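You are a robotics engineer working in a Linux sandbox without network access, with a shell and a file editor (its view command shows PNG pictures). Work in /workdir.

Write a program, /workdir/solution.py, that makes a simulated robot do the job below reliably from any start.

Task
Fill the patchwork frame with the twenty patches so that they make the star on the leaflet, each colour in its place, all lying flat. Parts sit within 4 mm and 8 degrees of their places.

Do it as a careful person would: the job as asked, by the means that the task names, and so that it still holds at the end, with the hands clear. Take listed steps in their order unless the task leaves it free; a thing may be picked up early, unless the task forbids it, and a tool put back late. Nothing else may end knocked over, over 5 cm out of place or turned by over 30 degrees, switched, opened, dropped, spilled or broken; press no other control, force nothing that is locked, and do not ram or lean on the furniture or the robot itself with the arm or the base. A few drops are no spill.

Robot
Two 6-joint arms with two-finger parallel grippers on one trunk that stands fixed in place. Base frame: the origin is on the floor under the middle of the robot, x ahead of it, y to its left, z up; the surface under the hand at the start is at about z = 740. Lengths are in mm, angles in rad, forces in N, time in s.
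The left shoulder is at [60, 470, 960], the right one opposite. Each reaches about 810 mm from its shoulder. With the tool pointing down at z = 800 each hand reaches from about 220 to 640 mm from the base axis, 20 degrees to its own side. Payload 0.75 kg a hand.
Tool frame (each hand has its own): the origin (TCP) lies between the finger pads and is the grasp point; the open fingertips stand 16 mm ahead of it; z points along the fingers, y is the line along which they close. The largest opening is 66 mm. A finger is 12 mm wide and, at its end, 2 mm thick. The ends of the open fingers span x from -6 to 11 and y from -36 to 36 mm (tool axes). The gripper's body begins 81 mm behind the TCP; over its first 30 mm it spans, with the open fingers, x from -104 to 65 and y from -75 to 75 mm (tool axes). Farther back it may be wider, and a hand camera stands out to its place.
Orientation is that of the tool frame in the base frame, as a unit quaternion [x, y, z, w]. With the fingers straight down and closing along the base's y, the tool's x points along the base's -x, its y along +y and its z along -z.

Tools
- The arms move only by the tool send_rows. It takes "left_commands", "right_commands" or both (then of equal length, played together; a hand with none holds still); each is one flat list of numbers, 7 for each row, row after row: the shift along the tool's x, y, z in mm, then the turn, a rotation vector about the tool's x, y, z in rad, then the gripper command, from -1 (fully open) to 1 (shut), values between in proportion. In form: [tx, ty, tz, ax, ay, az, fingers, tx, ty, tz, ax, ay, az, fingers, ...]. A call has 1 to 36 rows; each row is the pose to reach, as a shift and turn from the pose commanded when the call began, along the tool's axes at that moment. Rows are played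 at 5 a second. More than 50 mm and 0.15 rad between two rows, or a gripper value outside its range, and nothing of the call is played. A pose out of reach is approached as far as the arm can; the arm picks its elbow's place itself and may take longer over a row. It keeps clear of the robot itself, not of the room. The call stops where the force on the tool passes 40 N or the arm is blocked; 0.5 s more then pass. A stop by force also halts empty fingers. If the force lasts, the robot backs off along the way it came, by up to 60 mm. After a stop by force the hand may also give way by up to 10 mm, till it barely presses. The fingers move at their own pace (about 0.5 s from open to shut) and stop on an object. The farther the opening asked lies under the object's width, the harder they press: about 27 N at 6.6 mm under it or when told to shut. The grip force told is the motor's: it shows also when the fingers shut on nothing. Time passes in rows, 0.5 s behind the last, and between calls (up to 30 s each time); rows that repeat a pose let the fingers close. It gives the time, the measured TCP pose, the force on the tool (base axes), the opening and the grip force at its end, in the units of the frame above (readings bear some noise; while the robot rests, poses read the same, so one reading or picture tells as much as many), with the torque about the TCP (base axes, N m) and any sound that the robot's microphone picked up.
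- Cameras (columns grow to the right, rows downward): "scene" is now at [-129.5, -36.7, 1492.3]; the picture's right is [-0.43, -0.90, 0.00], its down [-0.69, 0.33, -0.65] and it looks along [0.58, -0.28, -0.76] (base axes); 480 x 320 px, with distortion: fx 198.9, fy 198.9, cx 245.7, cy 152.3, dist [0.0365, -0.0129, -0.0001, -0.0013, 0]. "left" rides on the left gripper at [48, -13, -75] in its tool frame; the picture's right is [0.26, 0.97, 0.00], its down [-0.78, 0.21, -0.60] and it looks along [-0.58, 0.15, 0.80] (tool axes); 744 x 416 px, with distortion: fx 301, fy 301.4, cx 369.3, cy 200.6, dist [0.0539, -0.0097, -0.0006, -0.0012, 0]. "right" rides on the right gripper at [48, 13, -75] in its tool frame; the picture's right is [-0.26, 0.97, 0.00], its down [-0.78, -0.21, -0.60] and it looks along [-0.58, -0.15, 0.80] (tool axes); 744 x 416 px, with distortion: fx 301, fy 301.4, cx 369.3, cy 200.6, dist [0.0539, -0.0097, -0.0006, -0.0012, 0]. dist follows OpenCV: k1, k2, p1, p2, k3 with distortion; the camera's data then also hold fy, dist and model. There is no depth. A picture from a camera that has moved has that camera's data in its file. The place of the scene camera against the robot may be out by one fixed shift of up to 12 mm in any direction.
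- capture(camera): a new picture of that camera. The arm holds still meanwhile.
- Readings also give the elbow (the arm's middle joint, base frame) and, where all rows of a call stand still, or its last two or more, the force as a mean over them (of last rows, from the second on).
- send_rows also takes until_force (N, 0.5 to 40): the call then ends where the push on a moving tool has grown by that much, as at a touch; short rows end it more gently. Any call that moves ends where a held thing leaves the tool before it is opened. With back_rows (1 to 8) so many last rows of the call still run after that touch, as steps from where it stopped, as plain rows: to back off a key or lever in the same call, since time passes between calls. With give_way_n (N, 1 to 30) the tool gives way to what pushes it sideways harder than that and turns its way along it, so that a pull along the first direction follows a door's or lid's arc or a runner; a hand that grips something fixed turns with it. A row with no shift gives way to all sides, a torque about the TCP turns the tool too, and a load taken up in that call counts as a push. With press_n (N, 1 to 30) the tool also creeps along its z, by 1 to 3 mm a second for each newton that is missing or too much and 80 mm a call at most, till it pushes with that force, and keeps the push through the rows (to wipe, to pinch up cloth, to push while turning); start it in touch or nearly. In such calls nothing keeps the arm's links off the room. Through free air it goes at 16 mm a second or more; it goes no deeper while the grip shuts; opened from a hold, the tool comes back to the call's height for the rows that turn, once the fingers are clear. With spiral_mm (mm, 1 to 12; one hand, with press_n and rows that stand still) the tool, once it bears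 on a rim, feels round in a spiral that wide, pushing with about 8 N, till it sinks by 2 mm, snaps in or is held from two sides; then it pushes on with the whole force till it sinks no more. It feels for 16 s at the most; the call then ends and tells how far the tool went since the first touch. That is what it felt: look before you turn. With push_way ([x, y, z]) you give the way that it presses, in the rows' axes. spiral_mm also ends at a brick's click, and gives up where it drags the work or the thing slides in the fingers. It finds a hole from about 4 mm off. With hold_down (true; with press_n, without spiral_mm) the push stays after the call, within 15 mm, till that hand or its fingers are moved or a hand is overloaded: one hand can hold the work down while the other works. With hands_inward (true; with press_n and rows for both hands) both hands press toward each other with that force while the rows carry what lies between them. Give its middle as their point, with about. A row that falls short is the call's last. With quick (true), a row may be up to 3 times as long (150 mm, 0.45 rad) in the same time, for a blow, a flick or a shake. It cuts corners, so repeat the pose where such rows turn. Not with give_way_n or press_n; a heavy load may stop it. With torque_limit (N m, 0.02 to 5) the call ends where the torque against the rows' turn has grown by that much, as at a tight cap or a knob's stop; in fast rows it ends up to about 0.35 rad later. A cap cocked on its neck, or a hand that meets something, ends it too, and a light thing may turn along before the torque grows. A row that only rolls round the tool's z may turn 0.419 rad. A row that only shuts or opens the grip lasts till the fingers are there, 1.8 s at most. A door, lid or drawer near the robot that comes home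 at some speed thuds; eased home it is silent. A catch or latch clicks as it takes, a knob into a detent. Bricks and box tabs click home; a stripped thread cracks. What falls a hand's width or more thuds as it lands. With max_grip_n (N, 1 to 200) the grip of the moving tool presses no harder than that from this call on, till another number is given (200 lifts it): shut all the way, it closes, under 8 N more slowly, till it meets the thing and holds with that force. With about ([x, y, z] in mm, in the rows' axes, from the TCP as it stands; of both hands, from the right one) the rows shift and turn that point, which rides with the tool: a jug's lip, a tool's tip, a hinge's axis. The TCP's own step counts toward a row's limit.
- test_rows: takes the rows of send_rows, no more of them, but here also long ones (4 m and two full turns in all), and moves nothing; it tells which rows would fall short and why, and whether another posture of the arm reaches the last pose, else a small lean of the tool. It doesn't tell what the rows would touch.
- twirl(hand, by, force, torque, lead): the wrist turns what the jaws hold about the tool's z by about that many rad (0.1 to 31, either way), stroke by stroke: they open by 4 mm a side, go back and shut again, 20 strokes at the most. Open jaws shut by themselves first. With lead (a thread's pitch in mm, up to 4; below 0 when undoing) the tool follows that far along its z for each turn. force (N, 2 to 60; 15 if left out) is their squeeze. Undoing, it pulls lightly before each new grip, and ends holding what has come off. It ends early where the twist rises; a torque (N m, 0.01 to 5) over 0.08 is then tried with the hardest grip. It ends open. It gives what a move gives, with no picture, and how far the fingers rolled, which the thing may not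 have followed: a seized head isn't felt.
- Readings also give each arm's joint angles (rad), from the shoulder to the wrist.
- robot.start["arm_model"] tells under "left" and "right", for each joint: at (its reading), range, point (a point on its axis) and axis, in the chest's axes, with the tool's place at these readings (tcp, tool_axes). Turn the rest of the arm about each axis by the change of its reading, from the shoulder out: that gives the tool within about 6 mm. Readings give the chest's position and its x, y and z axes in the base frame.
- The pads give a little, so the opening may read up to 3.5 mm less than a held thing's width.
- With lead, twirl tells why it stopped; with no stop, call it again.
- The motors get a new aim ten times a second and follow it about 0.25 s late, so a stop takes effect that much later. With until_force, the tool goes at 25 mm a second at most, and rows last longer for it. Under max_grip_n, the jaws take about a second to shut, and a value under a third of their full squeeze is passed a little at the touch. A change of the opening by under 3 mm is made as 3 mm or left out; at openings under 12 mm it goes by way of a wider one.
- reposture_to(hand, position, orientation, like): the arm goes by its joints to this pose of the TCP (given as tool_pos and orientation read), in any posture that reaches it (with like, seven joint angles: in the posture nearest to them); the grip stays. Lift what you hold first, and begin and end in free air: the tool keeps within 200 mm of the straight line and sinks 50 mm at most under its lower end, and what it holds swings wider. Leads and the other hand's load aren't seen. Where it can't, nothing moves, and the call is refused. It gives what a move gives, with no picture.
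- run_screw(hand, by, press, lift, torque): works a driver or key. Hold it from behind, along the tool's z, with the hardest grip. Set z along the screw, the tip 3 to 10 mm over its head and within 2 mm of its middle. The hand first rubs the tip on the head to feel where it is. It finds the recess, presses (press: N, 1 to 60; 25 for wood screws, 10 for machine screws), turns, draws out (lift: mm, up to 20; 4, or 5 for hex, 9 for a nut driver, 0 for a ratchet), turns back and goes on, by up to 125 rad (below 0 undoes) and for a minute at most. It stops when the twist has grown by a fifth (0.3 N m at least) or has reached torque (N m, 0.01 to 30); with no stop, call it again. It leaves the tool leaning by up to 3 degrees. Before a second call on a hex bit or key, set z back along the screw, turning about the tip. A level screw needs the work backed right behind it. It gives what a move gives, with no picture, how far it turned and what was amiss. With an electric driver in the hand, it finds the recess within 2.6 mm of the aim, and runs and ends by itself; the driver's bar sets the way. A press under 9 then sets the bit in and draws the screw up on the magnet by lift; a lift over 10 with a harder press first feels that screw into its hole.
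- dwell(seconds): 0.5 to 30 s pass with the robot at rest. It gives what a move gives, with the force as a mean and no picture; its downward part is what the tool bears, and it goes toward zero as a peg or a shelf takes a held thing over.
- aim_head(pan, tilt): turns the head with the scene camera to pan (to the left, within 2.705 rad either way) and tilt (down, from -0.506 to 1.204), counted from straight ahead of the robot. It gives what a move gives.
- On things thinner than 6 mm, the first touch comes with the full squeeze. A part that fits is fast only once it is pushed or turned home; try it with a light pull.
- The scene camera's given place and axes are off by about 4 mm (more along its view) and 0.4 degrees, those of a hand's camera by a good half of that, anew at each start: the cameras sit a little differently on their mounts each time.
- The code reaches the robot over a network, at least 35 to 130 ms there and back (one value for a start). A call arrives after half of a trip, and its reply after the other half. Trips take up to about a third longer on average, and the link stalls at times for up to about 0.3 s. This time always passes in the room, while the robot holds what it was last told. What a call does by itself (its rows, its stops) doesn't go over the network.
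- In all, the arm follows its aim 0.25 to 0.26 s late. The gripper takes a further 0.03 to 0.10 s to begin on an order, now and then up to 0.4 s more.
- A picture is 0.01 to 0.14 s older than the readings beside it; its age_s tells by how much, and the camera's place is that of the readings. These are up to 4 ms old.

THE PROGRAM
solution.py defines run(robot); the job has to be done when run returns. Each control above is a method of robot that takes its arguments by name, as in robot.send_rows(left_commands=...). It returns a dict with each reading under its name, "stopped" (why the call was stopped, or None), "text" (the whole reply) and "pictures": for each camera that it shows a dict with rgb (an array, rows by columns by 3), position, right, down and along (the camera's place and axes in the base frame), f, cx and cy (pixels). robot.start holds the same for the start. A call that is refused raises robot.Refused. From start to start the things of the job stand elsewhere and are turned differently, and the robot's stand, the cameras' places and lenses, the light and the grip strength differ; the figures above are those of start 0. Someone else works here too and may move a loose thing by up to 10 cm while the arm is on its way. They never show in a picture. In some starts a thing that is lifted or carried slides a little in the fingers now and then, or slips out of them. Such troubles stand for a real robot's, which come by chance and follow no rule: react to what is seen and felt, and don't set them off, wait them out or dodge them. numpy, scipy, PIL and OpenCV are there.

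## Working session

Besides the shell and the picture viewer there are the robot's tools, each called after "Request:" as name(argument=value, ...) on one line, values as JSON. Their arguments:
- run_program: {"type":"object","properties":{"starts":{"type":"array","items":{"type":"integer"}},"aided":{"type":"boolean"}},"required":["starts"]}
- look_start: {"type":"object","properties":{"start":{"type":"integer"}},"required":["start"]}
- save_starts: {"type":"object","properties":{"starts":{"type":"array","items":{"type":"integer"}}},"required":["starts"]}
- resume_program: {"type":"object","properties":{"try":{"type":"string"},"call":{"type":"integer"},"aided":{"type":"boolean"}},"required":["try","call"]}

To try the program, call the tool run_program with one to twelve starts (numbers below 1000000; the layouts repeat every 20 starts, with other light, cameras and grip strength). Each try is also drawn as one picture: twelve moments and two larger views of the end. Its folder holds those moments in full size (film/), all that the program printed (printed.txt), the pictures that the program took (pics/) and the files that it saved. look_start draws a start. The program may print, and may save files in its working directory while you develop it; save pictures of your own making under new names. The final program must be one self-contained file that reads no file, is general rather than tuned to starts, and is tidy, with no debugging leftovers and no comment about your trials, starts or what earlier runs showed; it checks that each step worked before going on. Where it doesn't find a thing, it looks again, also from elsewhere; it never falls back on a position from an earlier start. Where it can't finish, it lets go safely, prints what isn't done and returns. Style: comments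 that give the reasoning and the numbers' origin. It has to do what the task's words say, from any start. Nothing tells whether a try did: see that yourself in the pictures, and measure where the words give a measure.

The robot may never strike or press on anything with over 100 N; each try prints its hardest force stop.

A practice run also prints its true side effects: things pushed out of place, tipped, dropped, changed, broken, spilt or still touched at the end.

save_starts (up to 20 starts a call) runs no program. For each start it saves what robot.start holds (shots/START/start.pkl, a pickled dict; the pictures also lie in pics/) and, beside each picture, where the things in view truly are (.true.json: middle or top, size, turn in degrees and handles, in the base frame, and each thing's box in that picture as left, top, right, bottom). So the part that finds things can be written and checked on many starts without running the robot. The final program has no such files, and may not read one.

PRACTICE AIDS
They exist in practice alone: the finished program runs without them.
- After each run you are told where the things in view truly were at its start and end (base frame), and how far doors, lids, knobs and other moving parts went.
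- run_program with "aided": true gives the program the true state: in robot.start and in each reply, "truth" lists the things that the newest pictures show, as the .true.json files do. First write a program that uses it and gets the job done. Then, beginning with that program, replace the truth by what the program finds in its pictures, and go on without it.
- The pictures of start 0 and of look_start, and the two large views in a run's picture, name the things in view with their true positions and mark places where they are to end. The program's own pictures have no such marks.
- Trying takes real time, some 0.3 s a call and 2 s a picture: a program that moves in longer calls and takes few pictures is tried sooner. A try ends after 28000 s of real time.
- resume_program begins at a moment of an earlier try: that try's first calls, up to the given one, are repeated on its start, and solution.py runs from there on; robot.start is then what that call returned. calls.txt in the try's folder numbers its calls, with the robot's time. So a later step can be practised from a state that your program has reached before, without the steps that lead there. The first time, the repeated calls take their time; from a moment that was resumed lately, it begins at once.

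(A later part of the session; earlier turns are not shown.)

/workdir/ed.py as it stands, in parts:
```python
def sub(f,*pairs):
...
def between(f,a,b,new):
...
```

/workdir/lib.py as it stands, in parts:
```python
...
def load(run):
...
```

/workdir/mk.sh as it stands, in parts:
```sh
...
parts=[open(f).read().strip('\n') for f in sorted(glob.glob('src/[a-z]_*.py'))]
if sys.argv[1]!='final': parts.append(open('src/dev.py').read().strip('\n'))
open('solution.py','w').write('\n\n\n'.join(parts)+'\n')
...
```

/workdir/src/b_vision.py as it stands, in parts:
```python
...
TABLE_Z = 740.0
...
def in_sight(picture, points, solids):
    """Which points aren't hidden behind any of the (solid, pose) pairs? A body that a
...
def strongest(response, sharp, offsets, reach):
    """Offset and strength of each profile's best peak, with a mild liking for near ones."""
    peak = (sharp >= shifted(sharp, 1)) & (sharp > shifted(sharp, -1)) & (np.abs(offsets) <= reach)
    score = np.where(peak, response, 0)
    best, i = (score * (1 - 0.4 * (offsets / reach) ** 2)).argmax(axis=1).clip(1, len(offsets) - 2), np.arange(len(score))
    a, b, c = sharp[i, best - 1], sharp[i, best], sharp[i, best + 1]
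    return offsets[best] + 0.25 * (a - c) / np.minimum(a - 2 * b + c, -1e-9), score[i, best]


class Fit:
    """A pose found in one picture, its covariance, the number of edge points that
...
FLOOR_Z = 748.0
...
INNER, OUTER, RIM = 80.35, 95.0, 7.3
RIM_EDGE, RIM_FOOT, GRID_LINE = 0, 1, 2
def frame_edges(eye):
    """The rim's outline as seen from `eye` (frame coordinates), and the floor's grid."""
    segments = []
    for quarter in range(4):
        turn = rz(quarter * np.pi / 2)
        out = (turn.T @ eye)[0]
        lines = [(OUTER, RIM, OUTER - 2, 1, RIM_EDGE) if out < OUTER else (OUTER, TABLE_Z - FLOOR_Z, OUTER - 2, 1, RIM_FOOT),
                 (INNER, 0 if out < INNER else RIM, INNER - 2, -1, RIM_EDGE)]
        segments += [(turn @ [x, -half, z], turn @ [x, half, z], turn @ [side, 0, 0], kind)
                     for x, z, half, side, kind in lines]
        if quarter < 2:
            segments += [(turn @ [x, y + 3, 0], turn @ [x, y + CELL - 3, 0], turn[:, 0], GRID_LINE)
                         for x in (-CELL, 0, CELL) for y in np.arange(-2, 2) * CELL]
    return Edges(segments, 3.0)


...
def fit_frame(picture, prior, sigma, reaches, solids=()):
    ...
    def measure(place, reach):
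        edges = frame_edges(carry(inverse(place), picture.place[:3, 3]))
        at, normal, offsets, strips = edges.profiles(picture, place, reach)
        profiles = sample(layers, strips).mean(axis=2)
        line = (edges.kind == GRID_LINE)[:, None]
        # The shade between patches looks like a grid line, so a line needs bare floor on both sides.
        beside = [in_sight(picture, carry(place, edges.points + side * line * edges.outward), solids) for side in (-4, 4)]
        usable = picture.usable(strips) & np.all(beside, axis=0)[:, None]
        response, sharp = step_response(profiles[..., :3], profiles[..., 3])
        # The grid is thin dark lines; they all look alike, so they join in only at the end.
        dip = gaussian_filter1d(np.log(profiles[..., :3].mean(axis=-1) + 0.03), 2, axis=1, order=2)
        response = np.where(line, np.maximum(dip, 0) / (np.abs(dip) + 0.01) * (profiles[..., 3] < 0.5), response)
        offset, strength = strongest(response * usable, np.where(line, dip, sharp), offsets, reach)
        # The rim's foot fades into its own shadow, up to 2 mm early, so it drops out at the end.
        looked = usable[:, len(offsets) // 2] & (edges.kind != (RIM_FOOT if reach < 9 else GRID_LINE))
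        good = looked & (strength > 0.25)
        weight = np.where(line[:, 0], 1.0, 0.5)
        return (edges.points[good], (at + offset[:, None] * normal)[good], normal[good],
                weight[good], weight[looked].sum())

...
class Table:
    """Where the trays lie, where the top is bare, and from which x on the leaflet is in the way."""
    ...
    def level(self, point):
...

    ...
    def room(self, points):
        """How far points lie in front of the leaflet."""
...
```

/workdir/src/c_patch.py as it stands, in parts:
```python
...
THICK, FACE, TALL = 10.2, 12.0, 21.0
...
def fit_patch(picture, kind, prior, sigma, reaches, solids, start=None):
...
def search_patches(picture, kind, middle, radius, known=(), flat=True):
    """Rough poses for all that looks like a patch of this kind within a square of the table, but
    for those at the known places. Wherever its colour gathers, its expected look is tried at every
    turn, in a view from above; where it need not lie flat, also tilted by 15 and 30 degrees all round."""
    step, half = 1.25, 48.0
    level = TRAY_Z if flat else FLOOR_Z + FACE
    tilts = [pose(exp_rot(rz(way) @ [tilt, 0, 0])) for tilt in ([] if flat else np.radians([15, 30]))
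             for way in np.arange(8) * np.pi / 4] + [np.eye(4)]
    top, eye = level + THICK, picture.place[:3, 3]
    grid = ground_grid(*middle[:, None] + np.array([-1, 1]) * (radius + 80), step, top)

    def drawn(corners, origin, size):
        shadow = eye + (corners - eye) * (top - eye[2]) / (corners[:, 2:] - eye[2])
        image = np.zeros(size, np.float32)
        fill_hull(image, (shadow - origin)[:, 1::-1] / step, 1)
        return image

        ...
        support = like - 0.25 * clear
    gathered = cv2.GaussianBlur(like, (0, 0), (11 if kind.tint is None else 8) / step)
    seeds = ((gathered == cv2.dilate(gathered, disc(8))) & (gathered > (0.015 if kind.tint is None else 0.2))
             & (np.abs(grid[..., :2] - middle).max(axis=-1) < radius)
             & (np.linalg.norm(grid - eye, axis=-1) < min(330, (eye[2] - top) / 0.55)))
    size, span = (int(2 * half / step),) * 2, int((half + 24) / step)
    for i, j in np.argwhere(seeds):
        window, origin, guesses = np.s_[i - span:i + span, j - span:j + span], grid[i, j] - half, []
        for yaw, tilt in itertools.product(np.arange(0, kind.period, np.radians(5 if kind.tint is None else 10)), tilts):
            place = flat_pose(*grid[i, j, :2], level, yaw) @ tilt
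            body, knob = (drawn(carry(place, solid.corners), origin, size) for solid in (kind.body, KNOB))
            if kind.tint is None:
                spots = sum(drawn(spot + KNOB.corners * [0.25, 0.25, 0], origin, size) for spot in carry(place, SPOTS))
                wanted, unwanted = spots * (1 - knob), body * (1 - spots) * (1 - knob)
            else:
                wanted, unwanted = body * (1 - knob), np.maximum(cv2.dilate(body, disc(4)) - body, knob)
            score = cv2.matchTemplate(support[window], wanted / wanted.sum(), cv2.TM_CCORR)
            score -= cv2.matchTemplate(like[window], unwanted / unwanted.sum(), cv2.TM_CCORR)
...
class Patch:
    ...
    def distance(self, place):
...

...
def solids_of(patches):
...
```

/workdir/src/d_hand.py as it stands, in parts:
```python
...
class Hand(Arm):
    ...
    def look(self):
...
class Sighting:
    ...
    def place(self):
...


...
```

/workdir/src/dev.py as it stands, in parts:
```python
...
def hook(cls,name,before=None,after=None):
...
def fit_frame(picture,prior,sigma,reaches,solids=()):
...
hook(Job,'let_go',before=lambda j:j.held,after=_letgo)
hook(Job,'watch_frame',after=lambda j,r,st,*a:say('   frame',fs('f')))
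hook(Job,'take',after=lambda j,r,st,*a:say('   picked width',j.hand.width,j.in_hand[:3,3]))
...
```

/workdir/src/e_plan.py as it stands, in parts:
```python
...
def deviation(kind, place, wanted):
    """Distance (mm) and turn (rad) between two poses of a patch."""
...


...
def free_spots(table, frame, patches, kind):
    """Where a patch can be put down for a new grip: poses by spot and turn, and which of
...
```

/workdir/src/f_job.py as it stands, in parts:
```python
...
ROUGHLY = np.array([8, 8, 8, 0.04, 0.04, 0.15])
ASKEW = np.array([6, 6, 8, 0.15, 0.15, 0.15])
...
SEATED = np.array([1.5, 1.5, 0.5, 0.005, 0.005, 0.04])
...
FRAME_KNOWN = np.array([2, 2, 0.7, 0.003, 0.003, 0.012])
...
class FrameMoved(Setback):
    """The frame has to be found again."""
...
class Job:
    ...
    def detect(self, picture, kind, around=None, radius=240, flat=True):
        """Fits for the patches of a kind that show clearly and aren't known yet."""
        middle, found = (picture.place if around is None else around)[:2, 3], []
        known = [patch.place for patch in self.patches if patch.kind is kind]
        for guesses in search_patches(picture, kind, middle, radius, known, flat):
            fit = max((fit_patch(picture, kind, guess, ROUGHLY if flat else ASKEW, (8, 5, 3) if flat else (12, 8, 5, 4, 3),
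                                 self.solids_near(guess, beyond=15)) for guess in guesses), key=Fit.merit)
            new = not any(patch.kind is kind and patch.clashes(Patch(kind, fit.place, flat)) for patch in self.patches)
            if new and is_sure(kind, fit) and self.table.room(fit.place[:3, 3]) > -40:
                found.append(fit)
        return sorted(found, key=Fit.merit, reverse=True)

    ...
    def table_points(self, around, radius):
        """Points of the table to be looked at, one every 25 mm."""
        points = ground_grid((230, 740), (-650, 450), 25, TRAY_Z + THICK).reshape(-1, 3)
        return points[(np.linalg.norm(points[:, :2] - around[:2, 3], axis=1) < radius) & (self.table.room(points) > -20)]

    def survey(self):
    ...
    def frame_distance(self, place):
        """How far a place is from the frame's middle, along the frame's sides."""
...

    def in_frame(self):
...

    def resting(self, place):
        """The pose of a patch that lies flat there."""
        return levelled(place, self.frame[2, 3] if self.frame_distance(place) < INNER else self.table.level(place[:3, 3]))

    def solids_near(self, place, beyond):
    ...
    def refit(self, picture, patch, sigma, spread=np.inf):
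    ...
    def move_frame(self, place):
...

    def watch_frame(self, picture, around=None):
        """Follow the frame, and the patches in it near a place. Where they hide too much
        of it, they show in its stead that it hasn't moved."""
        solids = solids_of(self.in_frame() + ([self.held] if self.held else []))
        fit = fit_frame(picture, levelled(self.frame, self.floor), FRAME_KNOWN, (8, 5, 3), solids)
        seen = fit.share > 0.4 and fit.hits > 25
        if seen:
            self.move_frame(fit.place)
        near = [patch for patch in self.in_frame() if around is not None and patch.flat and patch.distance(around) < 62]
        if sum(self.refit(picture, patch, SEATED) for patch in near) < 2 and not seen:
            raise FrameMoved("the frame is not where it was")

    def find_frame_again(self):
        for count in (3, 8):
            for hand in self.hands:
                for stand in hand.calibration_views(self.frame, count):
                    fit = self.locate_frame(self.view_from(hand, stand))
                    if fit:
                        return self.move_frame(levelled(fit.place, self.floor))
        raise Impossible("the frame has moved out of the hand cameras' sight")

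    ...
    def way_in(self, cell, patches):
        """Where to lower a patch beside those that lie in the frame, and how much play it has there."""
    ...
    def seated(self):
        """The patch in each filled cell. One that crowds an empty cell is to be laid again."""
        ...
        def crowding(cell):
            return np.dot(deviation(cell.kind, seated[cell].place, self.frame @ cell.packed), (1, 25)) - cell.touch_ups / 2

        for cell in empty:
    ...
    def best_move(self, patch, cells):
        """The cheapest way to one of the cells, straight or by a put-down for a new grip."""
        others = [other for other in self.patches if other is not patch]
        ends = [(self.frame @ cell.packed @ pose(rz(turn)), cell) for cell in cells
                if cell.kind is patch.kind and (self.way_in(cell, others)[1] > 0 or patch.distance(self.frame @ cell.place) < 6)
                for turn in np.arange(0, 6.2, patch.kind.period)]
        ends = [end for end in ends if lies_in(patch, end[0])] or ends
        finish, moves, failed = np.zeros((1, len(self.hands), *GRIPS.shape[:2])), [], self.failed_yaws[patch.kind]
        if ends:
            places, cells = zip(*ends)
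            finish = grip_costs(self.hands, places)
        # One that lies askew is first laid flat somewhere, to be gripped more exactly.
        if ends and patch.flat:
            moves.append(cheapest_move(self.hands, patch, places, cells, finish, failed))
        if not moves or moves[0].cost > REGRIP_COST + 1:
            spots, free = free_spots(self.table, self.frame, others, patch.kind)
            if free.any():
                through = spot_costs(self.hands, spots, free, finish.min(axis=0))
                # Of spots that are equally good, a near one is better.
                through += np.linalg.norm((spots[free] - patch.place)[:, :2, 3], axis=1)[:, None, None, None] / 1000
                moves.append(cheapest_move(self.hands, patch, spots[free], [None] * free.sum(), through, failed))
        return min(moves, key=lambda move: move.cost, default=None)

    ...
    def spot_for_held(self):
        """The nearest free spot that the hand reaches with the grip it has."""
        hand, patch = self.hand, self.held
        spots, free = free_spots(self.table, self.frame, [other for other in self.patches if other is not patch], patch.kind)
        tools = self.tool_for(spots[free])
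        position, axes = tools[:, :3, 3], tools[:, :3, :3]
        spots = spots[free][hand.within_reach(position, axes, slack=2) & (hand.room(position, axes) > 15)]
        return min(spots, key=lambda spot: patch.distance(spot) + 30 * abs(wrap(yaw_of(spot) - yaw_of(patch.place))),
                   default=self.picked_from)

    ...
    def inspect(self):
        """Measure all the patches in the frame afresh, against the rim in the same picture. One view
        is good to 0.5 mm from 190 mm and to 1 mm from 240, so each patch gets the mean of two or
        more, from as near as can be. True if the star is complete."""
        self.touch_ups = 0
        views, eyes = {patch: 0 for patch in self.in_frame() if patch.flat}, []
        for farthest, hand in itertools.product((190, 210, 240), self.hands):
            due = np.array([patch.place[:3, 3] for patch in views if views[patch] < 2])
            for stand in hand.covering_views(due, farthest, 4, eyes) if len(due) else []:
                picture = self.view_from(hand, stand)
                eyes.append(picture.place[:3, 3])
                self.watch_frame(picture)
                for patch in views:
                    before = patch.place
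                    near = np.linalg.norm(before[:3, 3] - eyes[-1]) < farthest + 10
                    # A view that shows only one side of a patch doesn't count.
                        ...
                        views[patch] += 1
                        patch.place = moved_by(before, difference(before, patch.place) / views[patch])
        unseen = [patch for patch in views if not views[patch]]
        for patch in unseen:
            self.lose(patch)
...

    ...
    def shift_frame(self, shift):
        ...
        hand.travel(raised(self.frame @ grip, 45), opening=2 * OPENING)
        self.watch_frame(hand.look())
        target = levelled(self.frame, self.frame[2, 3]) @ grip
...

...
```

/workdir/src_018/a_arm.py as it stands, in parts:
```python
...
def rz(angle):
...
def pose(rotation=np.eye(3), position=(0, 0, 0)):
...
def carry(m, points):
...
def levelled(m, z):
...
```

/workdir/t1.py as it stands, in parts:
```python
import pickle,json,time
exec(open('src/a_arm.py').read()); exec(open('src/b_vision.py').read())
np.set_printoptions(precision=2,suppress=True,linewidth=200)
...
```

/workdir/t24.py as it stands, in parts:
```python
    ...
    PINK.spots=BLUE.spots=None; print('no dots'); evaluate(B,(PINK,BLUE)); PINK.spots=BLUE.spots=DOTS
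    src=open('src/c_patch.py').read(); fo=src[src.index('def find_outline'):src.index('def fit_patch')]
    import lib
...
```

```bash
cd /workdir && python3 - <<'P'
from ed import *
between('src/f_job.py','    def watch_frame(self, picture, around=None):','    def find_frame_again','''    def follow_frame(self, picture):
        """Measure the frame, if enough of it shows."""
        solids = solids_of(self.in_frame() + ([self.held] if self.held else []))
        fit = fit_frame(picture, levelled(self.frame, self.floor), FRAME_KNOWN, (8, 5, 3), solids)
        seen = fit.share > 0.4 and fit.hits > 25
        if seen:
            self.move_frame(fit.place)
        return seen

    def watch_frame(self, picture, around):
        """Follow the frame, and the patches in it near a place. Where they hide too much
        of it, they show in its stead that it hasn't moved."""
        seen = self.follow_frame(picture)
        near = [patch for patch in self.in_frame() if patch.flat and patch.distance(around) < 62]
        if sum(self.refit(picture, patch, SEATED) for patch in near) < 2 and not seen:
            raise FrameMoved("the frame is not where it was")

''')
sub('src/f_job.py','''                self.watch_frame(picture)
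                for patch in views:
''','''                for patch in views if self.follow_frame(picture) else []:
''','''        unseen = [patch for patch in views if not views[patch]]
''','''        if not any(views.values()):
            raise FrameMoved("the filled frame is not where it was")
        unseen = [patch for patch in views if not views[patch]]
''','self.watch_frame(hand.look())','self.watch_frame(hand.look(), self.frame @ grip)',
'''            fit = max((fit_patch(picture, kind, guess, ROUGHLY if flat else ASKEW, (8, 5, 3) if flat else (12, 8, 5, 4, 3),
                                 self.solids_near(guess, beyond=15)) for guess in guesses), key=Fit.merit)
''','''            fit = max((fit_patch(picture, kind, guess, sigma, reaches, self.solids_near(guess, beyond=15))
                       for guess in guesses), key=Fit.merit)
''','''        known = [patch.place for patch in self.patches if patch.kind is kind]
''','''        known = [patch.place for patch in self.patches if patch.kind is kind]
        sigma, reaches = (ROUGHLY, (8, 5, 3)) if flat else (ASKEW, (12, 8, 5, 4, 3))
''','''        return points[(np.linalg.norm(points[:, :2] - around[:2, 3], axis=1) < radius) & (self.table.room(points) > -20)]
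''','''        near = np.linalg.norm(points[:, :2] - around[:2, 3], axis=1) < radius
        return points[near & (self.table.room(points) > -20)]
''','''        return levelled(place, self.frame[2, 3] if self.frame_distance(place) < INNER else self.table.level(place[:3, 3]))
''','''        inside = self.frame_distance(place) < INNER
        return levelled(place, self.frame[2, 3] if inside else self.table.level(place[:3, 3]))
''','''            return np.dot(deviation(cell.kind, seated[cell].place, self.frame @ cell.packed), (1, 25)) - cell.touch_ups / 2
''','''            shift, turn = deviation(cell.kind, seated[cell].place, self.frame @ cell.packed)
            # Its corners are some 25 mm from the knob.
            return shift + 25 * turn - cell.touch_ups / 2
''','''        ends = [(self.frame @ cell.packed @ pose(rz(turn)), cell) for cell in cells
                if cell.kind is patch.kind and (self.way_in(cell, others)[1] > 0 or patch.distance(self.frame @ cell.place) < 6)
                for turn in np.arange(0, 6.2, patch.kind.period)]
''','''        ends = [(self.frame @ cell.packed @ pose(rz(turn)), cell) for cell in cells if cell.kind is patch.kind
                if self.way_in(cell, others)[1] > 0 or patch.distance(self.frame @ cell.place) < 6
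                for turn in np.arange(0, 6.2, patch.kind.period)]
''','''        spots, free = free_spots(self.table, self.frame, [other for other in self.patches if other is not patch], patch.kind)
''','''        others = [other for other in self.patches if other is not patch]
        spots, free = free_spots(self.table, self.frame, others, patch.kind)
''')
sub('src/b_vision.py','''    best, i = (score * (1 - 0.4 * (offsets / reach) ** 2)).argmax(axis=1).clip(1, len(offsets) - 2), np.arange(len(score))
''','''    best = (score * (1 - 0.4 * (offsets / reach) ** 2)).argmax(axis=1).clip(1, len(offsets) - 2)
    i = np.arange(len(score))
''','''        lines = [(OUTER, RIM, OUTER - 2, 1, RIM_EDGE) if out < OUTER else (OUTER, TABLE_Z - FLOOR_Z, OUTER - 2, 1, RIM_FOOT),
''','''        lines = [(OUTER, RIM, OUTER - 2, 1, RIM_EDGE) if out < OUTER
                 else (OUTER, TABLE_Z - FLOOR_Z, OUTER - 2, 1, RIM_FOOT),
''','''        beside = [in_sight(picture, carry(place, edges.points + side * line * edges.outward), solids) for side in (-4, 4)]
''','''        beside = [in_sight(picture, carry(place, edges.points + side * line * edges.outward), solids)
                  for side in (-4, 4)]
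''')
sub('src/c_patch.py','''        for yaw, tilt in itertools.product(np.arange(0, kind.period, np.radians(5 if kind.tint is None else 10)), tilts):
''','''        for yaw, tilt in itertools.product(yaws, tilts):
''','''    top, eye = level + THICK''','''    yaws = np.arange(0, kind.period, np.radians(5 if kind.tint is None else 10))
    top, eye = level + THICK''')
sub('src/dev.py',"hook(Job,'watch_frame',after","hook(Job,'watch_frame'); hook(Job,'follow_frame',after")
P
./mk.sh; awk 'length>120{print FILENAME": "FNR": "length}' src/[a-f]_*.py
cat > sb.sh <<'P'
#!/bin/sh
# brief summary of a batch: ./sb.sh 021
export OMP_NUM_THREADS=1 OPENBLAS_NUM_THREADS=1
for d in runs/$1_*; do echo "${d#runs/$1_start} $(grep -c MOVE $d/dev.txt) mv, insp $(grep -c INSPECT $d/dev.txt), $(python3 fin.py $d | awk '{print $3,$4,$7,$8}'):" $(grep -E '!!|PULL|FRAME|Error' $d/dev.txt | sed -E "s/^ *([0-9]+) +[0-9]+ (!! )?/\1 /; s/Setback\('(the patch has |a )?//; s/'\)//; s/watch_held |confirm //; s/patch is not where it was/gone/" | cut -c1-40 | tr '\n' ';' | cut -c1-400); done
P
chmod +x sb.sh
cat > t61.py <<'P'
from lib import *
import collections
D=collections.defaultdict(list)
for run in sorted(glob.glob('runs/01[7-9]_*')+glob.glob('runs/02*')):
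    try: log,EV=load(run)
    except Exception: continue
    t=EV[min(EV)]['table']; n=int(run.split('start')[1]); T=Table.__new__(Table); T.__dict__=t
    D[n%20].append('%d:%d/%d/%d'%(n,t['fence'].min(),(t['fence']<780).sum()*5,len(t['trays'])))
for k in sorted(D): print(k,*D[k])
P
export OMP_NUM_THREADS=1; python3 t61.py
```

```text
2092 solution.py
0 0:700/495/2 40:702/485/2 100:713/480/2 120:700/500/2
1 41:578/780/2 101:580/770/2 121:581/770/2
2 2:562/855/2 42:588/785/2 102:574/780/2 202:578/785/2
3 3:648/810/2 43:639/800/2 103:642/805/2 123:648/800/2
4 4:661/780/2 44:671/780/2 104:676/775/2
5 5:704/765/2 25:699/790/2 105:694/790/2
6 6:626/780/2 46:618/790/2 106:616/785/2
7 47:625/785/2 107:608/775/2 207:622/770/2
8 48:643/780/2 108:643/790/2 208:632/785/2
9 49:520/760/2 109:529/800/2
10 110:618/780/2 210:614/780/2
11 111:685/595/2 211:685/595/2
12 212:617/680/2
13 213:634/805/2
14 14:667/770/2 34:662/770/2 214:671/775/2
15 215:597/730/2
16 216:621/780/2
17 17:719/610/2 57:723/715/2 137:723/570/2
18 18:605/780/2 218:605/770/2
19 19:541/785/2 219:523/795/2
```

Request:
run_program(starts=[300,301,303,304,305,306,309,317,312,313,315,319], aided=true)

```text
start 300: the program ran to its end; ended at 1274 s after 619 calls; force stops 0; side effects: none; picture: runs/022_start300/film.png
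truly, at the start (base frame, mm): patchwork frame middle [533.0, -149.0, 748.0], turned -88.0 degrees; square patch middle [543.0, -309.0, 755.0], turned 143.0 degrees; large triangle patch middle [608.0, -453.0, 755.0], turned -91.0 degrees; small triangle patch middle [396.0, -397.0, 755.0], turned -83.0 degrees; small triangle patch middle [403.0, 200.0, 755.0], turned -178.0 degrees; square patch middle [395.0, -306.0, 755.0], turned 175.0 degrees; square patch middle [553.0, 193.0, 755.0], turned 86.0 degrees; large triangle patch middle [612.0, -317.0, 755.0], turned 83.0 degrees; small triangle patch middle [398.0, 129.0, 755.0], turned 87.0 degrees; small triangle patch middle [470.0, -469.0, 755.0], turned -3.0 degrees; square patch middle [469.0, 46.0, 755.0], turned 170.0 degrees; square patch middle [479.0, 198.0, 755.0], turned -91.0 degrees; large triangle patch middle [610.0, 56.0, 755.0], turned -97.0 degrees; small triangle patch middle [466.0, -321.0, 755.0], turned -174.0 degrees; small triangle patch middle [544.0, -469.0, 755.0], turned 5.0 degrees; square patch middle [396.0, -459.0, 755.0], turned 141.0 degrees
truly, at the end (base frame, mm): patchwork frame middle [532.0, -149.0, 748.0], turned -88.0 degrees; square patch middle [469.0, -92.0, 759.0], turned -178.0 degrees; large triangle patch middle [471.0, -152.0, 759.0], turned 92.0 degrees; small triangle patch middle [556.0, -209.0, 759.0], turned -178.0 degrees; small triangle patch middle [552.0, -88.0, 759.0], turned 92.0 degrees; square patch middle [510.0, -129.0, 759.0], turned -88.0 degrees; square patch middle [595.0, -207.0, 759.0], turned -87.0 degrees; large triangle patch middle [534.0, -210.0, 759.0], turned -178.0 degrees; small triangle patch middle [590.0, -125.0, 759.0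], turned -88.0 degrees; small triangle patch middle [512.0, -211.0, 759.0], turned -87.0 degrees; square patch middle [551.0, -129.0, 759.0], turned 92.0 degrees; square patch middle [474.0, -212.0, 759.0], turned 92.0 degrees; large triangle patch middle [593.0, -147.0, 759.0], turned -88.0 degrees; small triangle patch middle [509.0, -91.0, 759.0], turned 1.0 degrees; small triangle patch middle [470.0, -130.0, 759.0], turned -177.0 degrees; square patch middle [554.0, -169.0, 759.0], turned 2.0 degrees
The star is complete.

start 301: the program ran to its end; ended at 973 s after 482 calls; force stops 0; side effects: none; picture: runs/022_start301/film.png
truly, at the start (base frame, mm): patchwork frame middle [337.0, -74.0, 748.0], turned 92.0 degrees; square patch middle [442.0, -269.0, 755.0], turned -178.0 degrees; large triangle patch middle [508.0, -403.0, 755.0], turned -91.0 degrees; small triangle patch middle [296.0, -347.0, 755.0], turned -83.0 degrees; small triangle patch middle [292.0, 239.0, 755.0], turned -174.0 degrees; square patch middle [294.0, -269.0, 755.0], turned 178.0 degrees; square patch middle [442.0, 241.0, 755.0], turned 90.0 degrees; large triangle patch middle [508.0, -287.0, 755.0], turned -96.0 degrees; small triangle patch middle [292.0, 167.0, 755.0], turned 91.0 degrees; small triangle patch middle [370.0, -419.0, 755.0], turned -3.0 degrees; square patch middle [373.0, 118.0, 755.0], turned 10.0 degrees; square patch middle [368.0, 241.0, 755.0], turned -87.0 degrees; large triangle patch middle [508.0, 107.0, 755.0], turned -94.0 degrees; small triangle patch middle [366.0, -271.0, 755.0], turned -174.0 degrees; small triangle patch middle [438.0, -379.0, 755.0], turned 139.0 degrees; square patch middle [294.0, -421.0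, 755.0], turned -87.0 degrees
truly, at the end (base frame, mm): patchwork frame middle [337.0, -74.0, 748.0], turned 92.0 degrees; square patch middle [400.0, -133.0, 759.0], turned 92.0 degrees; large triangle patch middle [398.0, -72.0, 759.0], turned -88.0 degrees; small triangle patch middle [361.0, -134.0, 759.0], turned -177.0 degrees; small triangle patch middle [356.0, -13.0, 759.0], turned 92.0 degrees; square patch middle [315.0, -55.0, 759.0], turned -87.0 degrees; square patch middle [280.0, -137.0, 759.0], turned -88.0 degrees; large triangle patch middle [276.0, -76.0, 759.0], turned 92.0 degrees; small triangle patch middle [314.0, -14.0, 759.0], turned 2.0 degrees; small triangle patch middle [318.0, -136.0, 759.0], turned -87.0 degrees; square patch middle [318.0, -94.0, 759.0], turned -178.0 degrees; square patch middle [396.0, -12.0, 759.0], turned 2.0 degrees; large triangle patch middle [339.0, -135.0, 759.0], turned -177.0 degrees; small triangle patch middle [396.0, -51.0, 759.0], turned -87.0 degrees; small triangle patch middle [398.0, -93.0, 759.0], turned 2.0 degrees; square patch middle [359.0, -94.0, 759.0], turned -88.0 degrees
The star is complete.

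start 303: the program ran to its end; ended at 1300 s after 621 calls; force stops 0; side effects: none; picture: runs/022_start303/film.png
truly, at the start (base frame, mm): patchwork frame middle [501.0, -35.0, 748.0], turned -76.0 degrees; square patch middle [492.0, -219.0, 755.0], turned -178.0 degrees; large triangle patch middle [558.0, -353.0, 755.0], turned -91.0 degrees; small triangle patch middle [346.0, -297.0, 755.0], turned -83.0 degrees; small triangle patch middle [351.0, 307.0, 755.0], turned -176.0 degrees; square patch middle [325.0, -227.0, 755.0], turned 84.0 degrees; square patch middle [501.0, 304.0, 755.0], turned 88.0 degrees; large triangle patch middle [558.0, -237.0, 755.0], turned -96.0 degrees; small triangle patch middle [349.0, 235.0, 755.0], turned 89.0 degrees; small triangle patch middle [420.0, -369.0, 755.0], turned -3.0 degrees; square patch middle [422.0, 154.0, 755.0], turned 172.0 degrees; square patch middle [427.0, 306.0, 755.0], turned -89.0 degrees; large triangle patch middle [572.0, 140.0, 755.0], turned 66.0 degrees; small triangle patch middle [416.0, -221.0, 755.0], turned -174.0 degrees; small triangle patch middle [494.0, -369.0, 755.0], turned 5.0 degrees; square patch middle [344.0, -371.0, 755.0], turned -87.0 degrees
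truly, at the end (base frame, mm): patchwork frame middle [501.0, -35.0, 748.0], turned -76.0 degrees; square patch middle [456.0, -109.0, 759.0], turned 14.0 degrees; large triangle patch middle [442.0, -52.0, 759.0], turned 104.0 degrees; small triangle patch middle [536.0, -89.0, 759.0], turned -166.0 degrees; small triangle patch middle [507.0, 29.0, 759.0], turned 104.0 degrees; square patch middle [475.0, -20.0, 759.0], turned -166.0 degrees; square patch middle [545.0, 38.0, 759.0], turned -76.0 degrees; large triangle patch middle [514.0, -95.0, 759.0], turned -166.0 degrees; small triangle patch middle [465.0, 18.0, 759.0], turned 14.0 degrees; small triangle patch middle [493.0, -99.0, 759.0], turned -76.0 degrees; square patch middle [515.0, -10.0, 759.0], turned -76.0 degrees; square patch middle [573.0, -80.0, 759.0], turned -76.0 degrees; large triangle patch middle [486.0, 24.0, 759.0], turned 14.0 degrees; small triangle patch middle [448.0, -72.0, 759.0], turned 104.0 degrees; small triangle patch middle [437.0, -29.0, 759.0], turned -168.0 degrees; square patch middle [526.0, -51.0, 759.0], turned 103.0 degrees
The star is complete.

start 304: the program ran to its end; ended at 1221 s after 604 calls; force stops 0; side effects: none; picture: runs/022_start304/film.png
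truly, at the start (base frame, mm): patchwork frame middle [495.0, -140.0, 748.0], turned -88.0 degrees; square patch middle [496.0, -349.0, 755.0], turned -125.0 degrees; large triangle patch middle [568.0, -448.0, 755.0], turned -88.0 degrees; small triangle patch middle [355.0, -401.0, 755.0], turned -81.0 degrees; small triangle patch middle [328.0, 184.0, 755.0], turned -176.0 degrees; square patch middle [349.0, -323.0, 755.0], turned -179.0 degrees; square patch middle [478.0, 184.0, 755.0], turned 89.0 degrees; large triangle patch middle [564.0, -332.0, 755.0], turned -94.0 degrees; small triangle patch middle [394.0, 97.0, 755.0], turned 30.0 degrees; small triangle patch middle [432.0, -470.0, 755.0], turned -1.0 degrees; square patch middle [401.0, 33.0, 755.0], turned 173.0 degrees; square patch middle [404.0, 185.0, 755.0], turned -89.0 degrees; large triangle patch middle [541.0, 49.0, 755.0], turned -95.0 degrees; small triangle patch middle [421.0, -323.0, 755.0], turned -172.0 degrees; small triangle patch middle [619.0, -481.0, 751.0], turned 137.0 degrees; square patch middle [355.0, -475.0, 755.0], turned -85.0 degrees
truly, at the end (base frame, mm): patchwork frame middle [495.0, -140.0, 748.0], turned -88.0 degrees; square patch middle [432.0, -82.0, 759.0], turned -88.0 degrees; large triangle patch middle [434.0, -143.0, 759.0], turned 92.0 degrees; small triangle patch middle [520.0, -199.0, 759.0], turned -177.0 degrees; small triangle patch middle [513.0, -80.0, 759.0], turned 92.0 degrees; square patch middle [473.0, -121.0, 759.0], turned -88.0 degrees; square patch middle [558.0, -198.0, 759.0], turned 2.0 degrees; large triangle patch middle [499.0, -201.0, 759.0], turned -177.0 degrees; small triangle patch middle [554.0, -117.0, 759.0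], turned -88.0 degrees; small triangle patch middle [435.0, -122.0, 759.0], turned -178.0 degrees; square patch middle [513.0, -120.0, 759.0], turned 92.0 degrees; square patch middle [436.0, -203.0, 759.0], turned 92.0 degrees; large triangle patch middle [556.0, -138.0, 759.0], turned -88.0 degrees; small triangle patch middle [471.0, -81.0, 759.0], turned 1.0 degrees; small triangle patch middle [476.0, -202.0, 759.0], turned -88.0 degrees; square patch middle [517.0, -161.0, 759.0], turned -178.0 degrees
The star is complete.

start 305: the program ran to its end; ended at 1127 s after 563 calls; force stops 0; side effects: star heart14 is still touched; picture: runs/022_start305/film.png
truly, at the start (base frame, mm): patchwork frame middle [419.0, -53.0, 748.0], turned -89.0 degrees; square patch middle [492.0, -219.0, 755.0], turned -178.0 degrees; large triangle patch middle [558.0, -353.0, 755.0], turned -91.0 degrees; small triangle patch middle [394.0, -289.0, 755.0], turned 175.0 degrees; small triangle patch middle [319.0, 298.0, 755.0], turned -177.0 degrees; square patch middle [344.0, -219.0, 755.0], turned 178.0 degrees; square patch middle [469.0, 294.0, 755.0], turned 87.0 degrees; large triangle patch middle [577.0, -248.0, 755.0], turned 132.0 degrees; small triangle patch middle [457.0, 223.0, 755.0], turned 53.0 degrees; small triangle patch middle [420.0, -369.0, 755.0], turned -3.0 degrees; square patch middle [324.0, 207.0, 755.0], turned 22.0 degrees; square patch middle [395.0, 297.0, 755.0], turned -90.0 degrees; large triangle patch middle [529.0, 157.0, 755.0], turned -96.0 degrees; small triangle patch middle [416.0, -221.0, 755.0], turned -174.0 degrees; small triangle patch middle [494.0, -369.0, 755.0], turned 5.0 degrees; square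 patch middle [344.0, -371.0, 755.0], turned -87.0 degrees
truly, at the end (base frame, mm): patchwork frame middle [419.0, -53.0, 748.0], turned -89.0 degrees; square patch middle [359.0, -115.0, 759.0], turned 1.0 degrees; large triangle patch middle [358.0, -55.0, 759.0], turned 91.0 degrees; small triangle patch middle [478.0, -31.0, 759.0], turned -89.0 degrees; small triangle patch middle [479.0, -75.0, 759.0], turned 0.0 degrees; square patch middle [398.0, -33.0, 759.0], turned -90.0 degrees; square patch middle [478.0, 8.0, 759.0], turned -179.0 degrees; large triangle patch middle [419.0, -114.0, 759.0], turned -179.0 degrees; small triangle patch middle [397.0, 5.0, 759.0], turned 2.0 degrees; small triangle patch middle [398.0, -113.0, 759.0], turned -87.0 degrees; square patch middle [324.0, 207.0, 755.0], turned 22.0 degrees; square patch middle [480.0, -113.0, 759.0], turned 0.0 degrees; large triangle patch middle [480.0, -53.0, 759.0], turned -89.0 degrees; small triangle patch middle [359.0, -76.0, 759.0], turned 91.0 degrees; small triangle patch middle [358.0, -34.0, 759.0], turned -179.0 degrees; square patch middle [346.0, -372.0, 754.0], turned -85.0 degrees
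Not done: something is in the way of a patch, and trying again doesn't help. Patches not in place: 2 yellow, 1 red.

start 306: the program ran to its end; ended at 1425 s after 675 calls; force stops 0; side effects: none; picture: runs/022_start306/film.png
truly, at the start (base frame, mm): patchwork frame middle [483.0, -136.0, 748.0], turned -90.0 degrees; square patch middle [507.0, -335.0, 755.0], turned 178.0 degrees; large triangle patch middle [557.0, -495.0, 755.0], turned -108.0 degrees; small triangle patch middle [356.0, -402.0, 755.0], turned -88.0 degrees; small triangle patch middle [337.0, 194.0, 755.0], turned -179.0 degrees; square patch middle [359.0, -324.0, 755.0], turned 174.0 degrees; square patch middle [487.0, 185.0, 755.0], turned 86.0 degrees; large triangle patch middle [571.0, -357.0, 755.0], turned -100.0 degrees; small triangle patch middle [331.0, 122.0, 755.0], turned 86.0 degrees; small triangle patch middle [424.0, -479.0, 755.0], turned -7.0 degrees; square patch middle [401.0, 39.0, 755.0], turned 170.0 degrees; square patch middle [413.0, 190.0, 755.0], turned -92.0 degrees; large triangle patch middle [542.0, 46.0, 755.0], turned -98.0 degrees; small triangle patch middle [420.0, -334.0, 755.0], turned -63.0 degrees; small triangle patch middle [498.0, -484.0, 755.0], turned 1.0 degrees; square patch middle [348.0, -475.0, 755.0], turned -91.0 degrees
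truly, at the end (base frame, mm): patchwork frame middle [483.0, -136.0, 748.0], turned -91.0 degrees; square patch middle [424.0, -75.0, 759.0], turned -91.0 degrees; large triangle patch middle [422.0, -136.0, 759.0], turned 89.0 degrees; small triangle patch middle [505.0, -197.0, 759.0], turned 180.0 degrees; small triangle patch middle [504.0, -78.0, 759.0], turned 89.0 degrees; square patch middle [464.0, -115.0, 759.0], turned -91.0 degrees; square patch middle [543.0, -198.0, 759.0], turned 0.0 degrees; large triangle patch middle [482.0, -196.0, 759.0], turned 178.0 degrees; small triangle patch middle [543.0, -116.0, 759.0], turned -91.0 degrees; small triangle patch middle [460.0, -195.0, 759.0], turned -91.0 degrees; square patch middle [463.0, -157.0, 759.0], turned -91.0 degrees; square patch middle [421.0, -196.0, 759.0], turned 89.0 degrees; large triangle patch middle [544.0, -136.0, 759.0], turned -91.0 degrees; small triangle patch middle [463.0, -76.0, 759.0], turned 0.0 degrees; small triangle patch middle [423.0, -114.0, 759.0], turned 179.0 degrees; square patch middle [504.0, -158.0, 759.0], turned 179.0 degrees
The star is complete.

start 309: the program ran to its end; ended at 1009 s after 483 calls; force stops 0; side effects: none; picture: runs/022_start309/film.png
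truly, at the start (base frame, mm): patchwork frame middle [421.0, -37.0, 748.0], turned -86.0 degrees; square patch middle [445.0, -220.0, 755.0], turned 179.0 degrees; large triangle patch middle [454.0, -301.0, 755.0], turned 22.0 degrees; small triangle patch middle [295.0, -291.0, 755.0], turned -86.0 degrees; small triangle patch middle [292.0, 289.0, 755.0], turned -174.0 degrees; square patch middle [286.0, -218.0, 755.0], turned 23.0 degrees; square patch middle [442.0, 291.0, 755.0], turned 90.0 degrees; large triangle patch middle [517.0, -219.0, 755.0], turned 178.0 degrees; small triangle patch middle [292.0, 217.0, 755.0], turned 91.0 degrees; small triangle patch middle [365.0, -366.0, 755.0], turned -6.0 degrees; square patch middle [381.0, 117.0, 755.0], turned -171.0 degrees; square patch middle [368.0, 291.0, 755.0], turned -87.0 degrees; large triangle patch middle [508.0, 157.0, 755.0], turned -94.0 degrees; small triangle patch middle [369.0, -219.0, 755.0], turned -177.0 degrees; small triangle patch middle [439.0, -370.0, 755.0], turned 2.0 degrees; square patch middle [289.0, -364.0, 755.0], turned -90.0 degrees
truly, at the end (base frame, mm): patchwork frame middle [420.0, -37.0, 748.0], turned -85.0 degrees; square patch middle [365.0, -102.0, 759.0], turned 5.0 degrees; large triangle patch middle [425.0, -98.0, 759.0], turned -175.0 degrees; small triangle patch middle [478.0, -11.0, 759.0], turned -85.0 degrees; small triangle patch middle [483.0, -53.0, 759.0], turned 5.0 degrees; square patch middle [397.0, -19.0, 759.0], turned -175.0 degrees; square patch middle [485.0, -92.0, 759.0], turned 4.0 degrees; large triangle patch middle [360.0, -43.0, 759.0], turned 95.0 degrees; small triangle patch middle [393.0, 21.0, 759.0], turned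 4.0 degrees; small triangle patch middle [404.0, -99.0, 759.0], turned -85.0 degrees; square patch middle [439.0, -15.0, 759.0], turned -85.0 degrees; square patch middle [475.0, 28.0, 759.0], turned 5.0 degrees; large triangle patch middle [481.0, -32.0, 759.0], turned -85.0 degrees; small triangle patch middle [362.0, -64.0, 759.0], turned 95.0 degrees; small triangle patch middle [359.0, -21.0, 759.0], turned -175.0 degrees; square patch middle [443.0, -56.0, 759.0], turned -175.0 degrees
The star is complete.

start 317: the program ran to its end; ended at 1183 s after 567 calls; force stops 0; side effects: none; picture: runs/022_start317/film.png
truly, at the start (base frame, mm): patchwork frame middle [515.0, -85.0, 748.0], turned -93.0 degrees; square patch middle [540.0, -270.0, 755.0], turned 179.0 degrees; large triangle patch middle [599.0, -407.0, 755.0], turned -94.0 degrees; small triangle patch middle [429.0, -341.0, 755.0], turned 29.0 degrees; small triangle patch middle [385.0, 231.0, 755.0], turned -174.0 degrees; square patch middle [404.0, -252.0, 755.0], turned 100.0 degrees; square patch middle [535.0, 235.0, 755.0], turned 90.0 degrees; large triangle patch middle [605.0, -291.0, 755.0], turned -99.0 degrees; small triangle patch middle [385.0, 160.0, 755.0], turned 91.0 degrees; small triangle patch middle [460.0, -416.0, 755.0], turned -6.0 degrees; square patch middle [461.0, 82.0, 755.0], turned 174.0 degrees; square patch middle [461.0, 234.0, 755.0], turned -87.0 degrees; large triangle patch middle [678.0, 210.0, 751.0], turned -98.0 degrees; small triangle patch middle [464.0, -268.0, 755.0], turned -177.0 degrees; small triangle patch middle [534.0, -419.0, 755.0], turned 2.0 degrees; square patch middle [532.0, -358.0, 755.0], turned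 96.0 degrees
truly, at the end (base frame, mm): patchwork frame middle [514.0, -85.0, 748.0], turned -93.0 degrees; square patch middle [450.0, -142.0, 759.0], turned -4.0 degrees; large triangle patch middle [453.0, -82.0, 759.0], turned 87.0 degrees; small triangle patch middle [533.0, -146.0, 759.0], turned 177.0 degrees; small triangle patch middle [540.0, -25.0, 759.0], turned 87.0 degrees; square patch middle [494.0, -64.0, 759.0], turned -94.0 degrees; square patch middle [578.0, -28.0, 759.0], turned 86.0 degrees; large triangle patch middle [509.0, -146.0, 759.0], turned 177.0 degrees; small triangle patch middle [576.0, -67.0, 759.0], turned -93.0 degrees; small triangle patch middle [456.0, -59.0, 759.0], turned 177.0 degrees; square patch middle [536.0, -66.0, 759.0], turned 176.0 degrees; square patch middle [571.0, -149.0, 759.0], turned -93.0 degrees; large triangle patch middle [575.0, -89.0, 759.0], turned -93.0 degrees; small triangle patch middle [453.0, -103.0, 759.0], turned 87.0 degrees; small triangle patch middle [488.0, -144.0, 759.0], turned -93.0 degrees; square patch middle [533.0, -107.0, 759.0], turned -3.0 degrees
The star is complete.

start 312: the program ran to its end; ended at 1350 s after 632 calls; force stops 0; side effects: none; picture: runs/022_start312/film.png
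truly, at the start (base frame, mm): patchwork frame middle [460.0, -90.0, 748.0], turned -90.0 degrees; square patch middle [483.0, -291.0, 755.0], turned 102.0 degrees; large triangle patch middle [566.0, -392.0, 755.0], turned -83.0 degrees; small triangle patch middle [366.0, -350.0, 755.0], turned -107.0 degrees; small triangle patch middle [334.0, 238.0, 755.0], turned -178.0 degrees; square patch middle [336.0, -288.0, 755.0], turned -174.0 degrees; square patch middle [484.0, 231.0, 755.0], turned 86.0 degrees; large triangle patch middle [555.0, -250.0, 755.0], turned -176.0 degrees; small triangle patch middle [329.0, 167.0, 755.0], turned 87.0 degrees; small triangle patch middle [432.0, -426.0, 755.0], turned 5.0 degrees; square patch middle [400.0, 84.0, 755.0], turned 170.0 degrees; square patch middle [410.0, 235.0, 755.0], turned -91.0 degrees; large triangle patch middle [541.0, 93.0, 755.0], turned -98.0 degrees; small triangle patch middle [408.0, -280.0, 755.0], turned -167.0 degrees; small triangle patch middle [505.0, -416.0, 755.0], turned 13.0 degrees; square patch middle [357.0, -438.0, 755.0], turned -79.0 degrees
truly, at the end (base frame, mm): patchwork frame middle [460.0, -88.0, 748.0], turned -90.0 degrees; square patch middle [400.0, -28.0, 759.0], turned -179.0 degrees; large triangle patch middle [462.0, -150.0, 759.0], turned -180.0 degrees; small triangle patch middle [439.0, -28.0, 759.0], turned 0.0 degrees; small triangle patch middle [521.0, -109.0, 759.0], turned 0.0 degrees; square patch middle [440.0, -68.0, 759.0], turned -90.0 degrees; square patch middle [521.0, -28.0, 759.0], turned -180.0 degrees; large triangle patch middle [400.0, -88.0, 759.0], turned 89.0 degrees; small triangle patch middle [520.0, -67.0, 759.0],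 turned -90.0 degrees; small triangle patch middle [439.0, -149.0, 759.0], turned -89.0 degrees; square patch middle [482.0, -68.0, 759.0], turned 90.0 degrees; square patch middle [521.0, -149.0, 759.0], turned -180.0 degrees; large triangle patch middle [521.0, -88.0, 759.0], turned -90.0 degrees; small triangle patch middle [483.0, -148.0, 759.0], turned -180.0 degrees; small triangle patch middle [401.0, -67.0, 759.0], turned -180.0 degrees; square patch middle [480.0, -109.0, 759.0], turned -180.0 degrees
The star is complete.

start 313: the program ran to its end; ended at 1238 s after 581 calls; force stops 0; side effects: none; picture: runs/022_start313/film.png
truly, at the start (base frame, mm): patchwork frame middle [429.0, -29.0, 748.0], turned -91.0 degrees; square patch middle [492.0, -219.0, 755.0], turned -178.0 degrees; large triangle patch middle [558.0, -353.0, 755.0], turned -91.0 degrees; small triangle patch middle [346.0, -297.0, 755.0], turned -83.0 degrees; small triangle patch middle [326.0, 293.0, 755.0], turned -176.0 degrees; square patch middle [344.0, -219.0, 755.0], turned 178.0 degrees; square patch middle [476.0, 290.0, 755.0], turned 88.0 degrees; large triangle patch middle [558.0, -237.0, 755.0], turned -96.0 degrees; small triangle patch middle [323.0, 222.0, 755.0], turned 89.0 degrees; small triangle patch middle [420.0, -369.0, 755.0], turned -3.0 degrees; square patch middle [453.0, 120.0, 755.0], turned 13.0 degrees; square patch middle [402.0, 293.0, 755.0], turned -90.0 degrees; large triangle patch middle [537.0, 154.0, 755.0], turned -96.0 degrees; small triangle patch middle [416.0, -221.0, 755.0], turned -174.0 degrees; small triangle patch middle [494.0, -369.0, 755.0], turned 5.0 degrees; square patch middle [344.0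, -371.0, 755.0], turned -87.0 degrees
truly, at the end (base frame, mm): patchwork frame middle [509.0, -28.0, 748.0], turned -91.0 degrees; square patch middle [447.0, -87.0, 759.0], turned -1.0 degrees; large triangle patch middle [448.0, -28.0, 759.0], turned 89.0 degrees; small triangle patch middle [528.0, -88.0, 759.0], turned -180.0 degrees; small triangle patch middle [531.0, 33.0, 759.0], turned 89.0 degrees; square patch middle [528.0, -48.0, 759.0], turned -91.0 degrees; square patch middle [570.0, 32.0, 759.0], turned -91.0 degrees; large triangle patch middle [506.0, -89.0, 759.0], turned 179.0 degrees; small triangle patch middle [488.0, 32.0, 759.0], turned -1.0 degrees; small triangle patch middle [567.0, -50.0, 759.0], turned -3.0 degrees; square patch middle [487.0, -46.0, 759.0], turned -91.0 degrees; square patch middle [450.0, 34.0, 759.0], turned -1.0 degrees; large triangle patch middle [569.0, -29.0, 759.0], turned -91.0 degrees; small triangle patch middle [448.0, -49.0, 759.0], turned 89.0 degrees; small triangle patch middle [485.0, -87.0, 759.0], turned -91.0 degrees; square patch middle [487.0, -6.0, 759.0], turned 89.0 degrees
The star is complete.

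start 315: the program ran to its end; ended at 1431 s after 697 calls; force stops 0; side effects: none; picture: runs/022_start315/film.png
truly, at the start (base frame, mm): patchwork frame middle [404.0, -195.0, 748.0], turned -85.0 degrees; square patch middle [442.0, -369.0, 755.0], turned -178.0 degrees; large triangle patch middle [520.0, -535.0, 755.0], turned 165.0 degrees; small triangle patch middle [438.0, -435.0, 755.0], turned -168.0 degrees; small triangle patch middle [292.0, 139.0, 755.0], turned -174.0 degrees; square patch middle [294.0, -369.0, 755.0], turned 178.0 degrees; square patch middle [442.0, 141.0, 755.0], turned 90.0 degrees; large triangle patch middle [508.0, -387.0, 755.0], turned -96.0 degrees; small triangle patch middle [375.0, -15.0, 755.0], turned -62.0 degrees; small triangle patch middle [370.0, -519.0, 755.0], turned -3.0 degrees; square patch middle [512.0, 123.0, 755.0], turned -145.0 degrees; square patch middle [368.0, 141.0, 755.0], turned -87.0 degrees; large triangle patch middle [508.0, 7.0, 755.0], turned -94.0 degrees; small triangle patch middle [366.0, -371.0, 755.0], turned -174.0 degrees; small triangle patch middle [444.0, -519.0, 755.0], turned 5.0 degrees; square patch middle [284.0, -512.0, 755.0], turned 77.0 degrees
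truly, at the end (base frame, mm): patchwork frame middle [495.0, -176.0, 748.0], turned -84.0 degrees; square patch middle [429.0, -122.0, 759.0], turned -84.0 degrees; large triangle patch middle [501.0, -236.0, 759.0], turned -175.0 degrees; small triangle patch middle [438.0, -204.0, 759.0], turned 96.0 degrees; small triangle patch middle [510.0, -114.0, 759.0], turned 96.0 degrees; square patch middle [473.0, -158.0, 759.0], turned -84.0 degrees; square patch middle [549.0, -109.0, 759.0], turned 6.0 degrees; large triangle patch middle [434.0, -182.0, 759.0], turned 96.0 degrees; small triangle patch middle [467.0, -118.0, 759.0], turned 6.0 degrees; small triangle patch middle [479.0, -237.0, 759.0], turned -84.0 degrees; square patch middle [477.0, -198.0, 759.0], turned 6.0 degrees; square patch middle [562.0, -229.0, 759.0], turned -174.0 degrees; large triangle patch middle [556.0, -169.0, 759.0], turned -84.0 degrees; small triangle patch middle [522.0, -233.0, 759.0], turned -176.0 degrees; small triangle patch middle [432.0, -160.0, 759.0], turned -174.0 degrees; square patch middle [519.0, -193.0, 759.0], turned -84.0 degrees
The star is complete.

start 319: the program ran to its end; ended at 1186 s after 591 calls; force stops 0; side effects: none; picture: runs/022_start319/film.png
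truly, at the start (base frame, mm): patchwork frame middle [428.0, -97.0, 748.0], turned -96.0 degrees; square patch middle [442.0, -269.0, 755.0], turned -178.0 degrees; large triangle patch middle [508.0, -403.0, 755.0], turned -91.0 degrees; small triangle patch middle [296.0, -347.0, 755.0], turned -83.0 degrees; small triangle patch middle [297.0, 230.0, 755.0], turned -176.0 degrees; square patch middle [294.0, -269.0, 755.0], turned 178.0 degrees; square patch middle [446.0, 228.0, 755.0], turned 88.0 degrees; large triangle patch middle [508.0, -287.0, 755.0], turned -96.0 degrees; small triangle patch middle [294.0, 158.0, 755.0], turned 89.0 degrees; small triangle patch middle [370.0, -419.0, 755.0], turned -3.0 degrees; square patch middle [373.0, 106.0, 755.0], turned 174.0 degrees; square patch middle [372.0, 230.0, 755.0], turned -89.0 degrees; large triangle patch middle [446.0, 59.0, 755.0], turned 165.0 degrees; small triangle patch middle [366.0, -271.0, 755.0], turned -174.0 degrees; small triangle patch middle [444.0, -419.0, 755.0], turned 5.0 degrees; square patch middle [276.0, -414.0, 755.0], turned -147.0 degrees
truly, at the end (base frame, mm): patchwork frame middle [428.0, -99.0, 748.0], turned -96.0 degrees; square patch middle [374.0, -34.0, 759.0], turned -96.0 degrees; large triangle patch middle [367.0, -94.0, 759.0], turned 84.0 degrees; small triangle patch middle [444.0, -162.0, 759.0], turned 175.0 degrees; small triangle patch middle [455.0, -42.0, 759.0], turned 85.0 degrees; square patch middle [409.0, -78.0, 759.0], turned -96.0 degrees; square patch middle [482.0, -166.0, 759.0], turned -6.0 degrees; large triangle patch middle [488.0, -106.0, 759.0], turned -96.0 degrees; small triangle patch middle [367.0, -116.0, 759.0],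 turned 84.0 degrees; small triangle patch middle [370.0, -73.0, 759.0], turned 174.0 degrees; square patch middle [407.0, -118.0, 759.0], turned -96.0 degrees; square patch middle [494.0, -45.0, 759.0], turned 85.0 degrees; large triangle patch middle [422.0, -160.0, 759.0], turned 174.0 degrees; small triangle patch middle [413.0, -39.0, 759.0], turned -6.0 degrees; small triangle patch middle [486.0, -127.0, 759.0], turned -6.0 degrees; square patch middle [446.0, -121.0, 759.0], turned 85.0 degrees
The star is complete.
```

```bash
cd /workdir && ./sb.sh 022
```

```text
300 30 mv, insp 1, max 2.7 yaw 1: 114 green gone;
301 21 mv, insp 1, max 2.4 yaw 1:
303 29 mv, insp 2, max 2.6 yaw 2: 225 cream gone;469 slid in the fingers;506 slid in the fingers;578 red patch has shifted;
304 29 mv, insp 1, max 2.3 yaw 1: 188 green gone;
305 21 mv, insp 0, max 258.3 yaw 21: 97 green patch has shifted;451 slid in the fingers;459 put_down something is in the way of ;467 put_down something is in the way of ;475 put_down something is in the way of ;483 put_down something is in the way of ;491 put_down something is in the way of ;499 put_down something is in the way of ;507 put_down something is in the way of ;515 put_down something is in the way of ;523 put_down somethin
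306 31 mv, insp 3, max 2.4 yaw 1:
309 21 mv, insp 1, max 2.4 yaw 1:
312 28 mv, insp 2, max 2.8 yaw 1:
313 24 mv, insp 2, max 2.9 yaw 2:
315 32 mv, insp 4, max 2.5 yaw 2:
317 26 mv, insp 1, max 2.9 yaw 1: 263 cream gone;
319 28 mv, insp 2, max 2.3 yaw 1:
```

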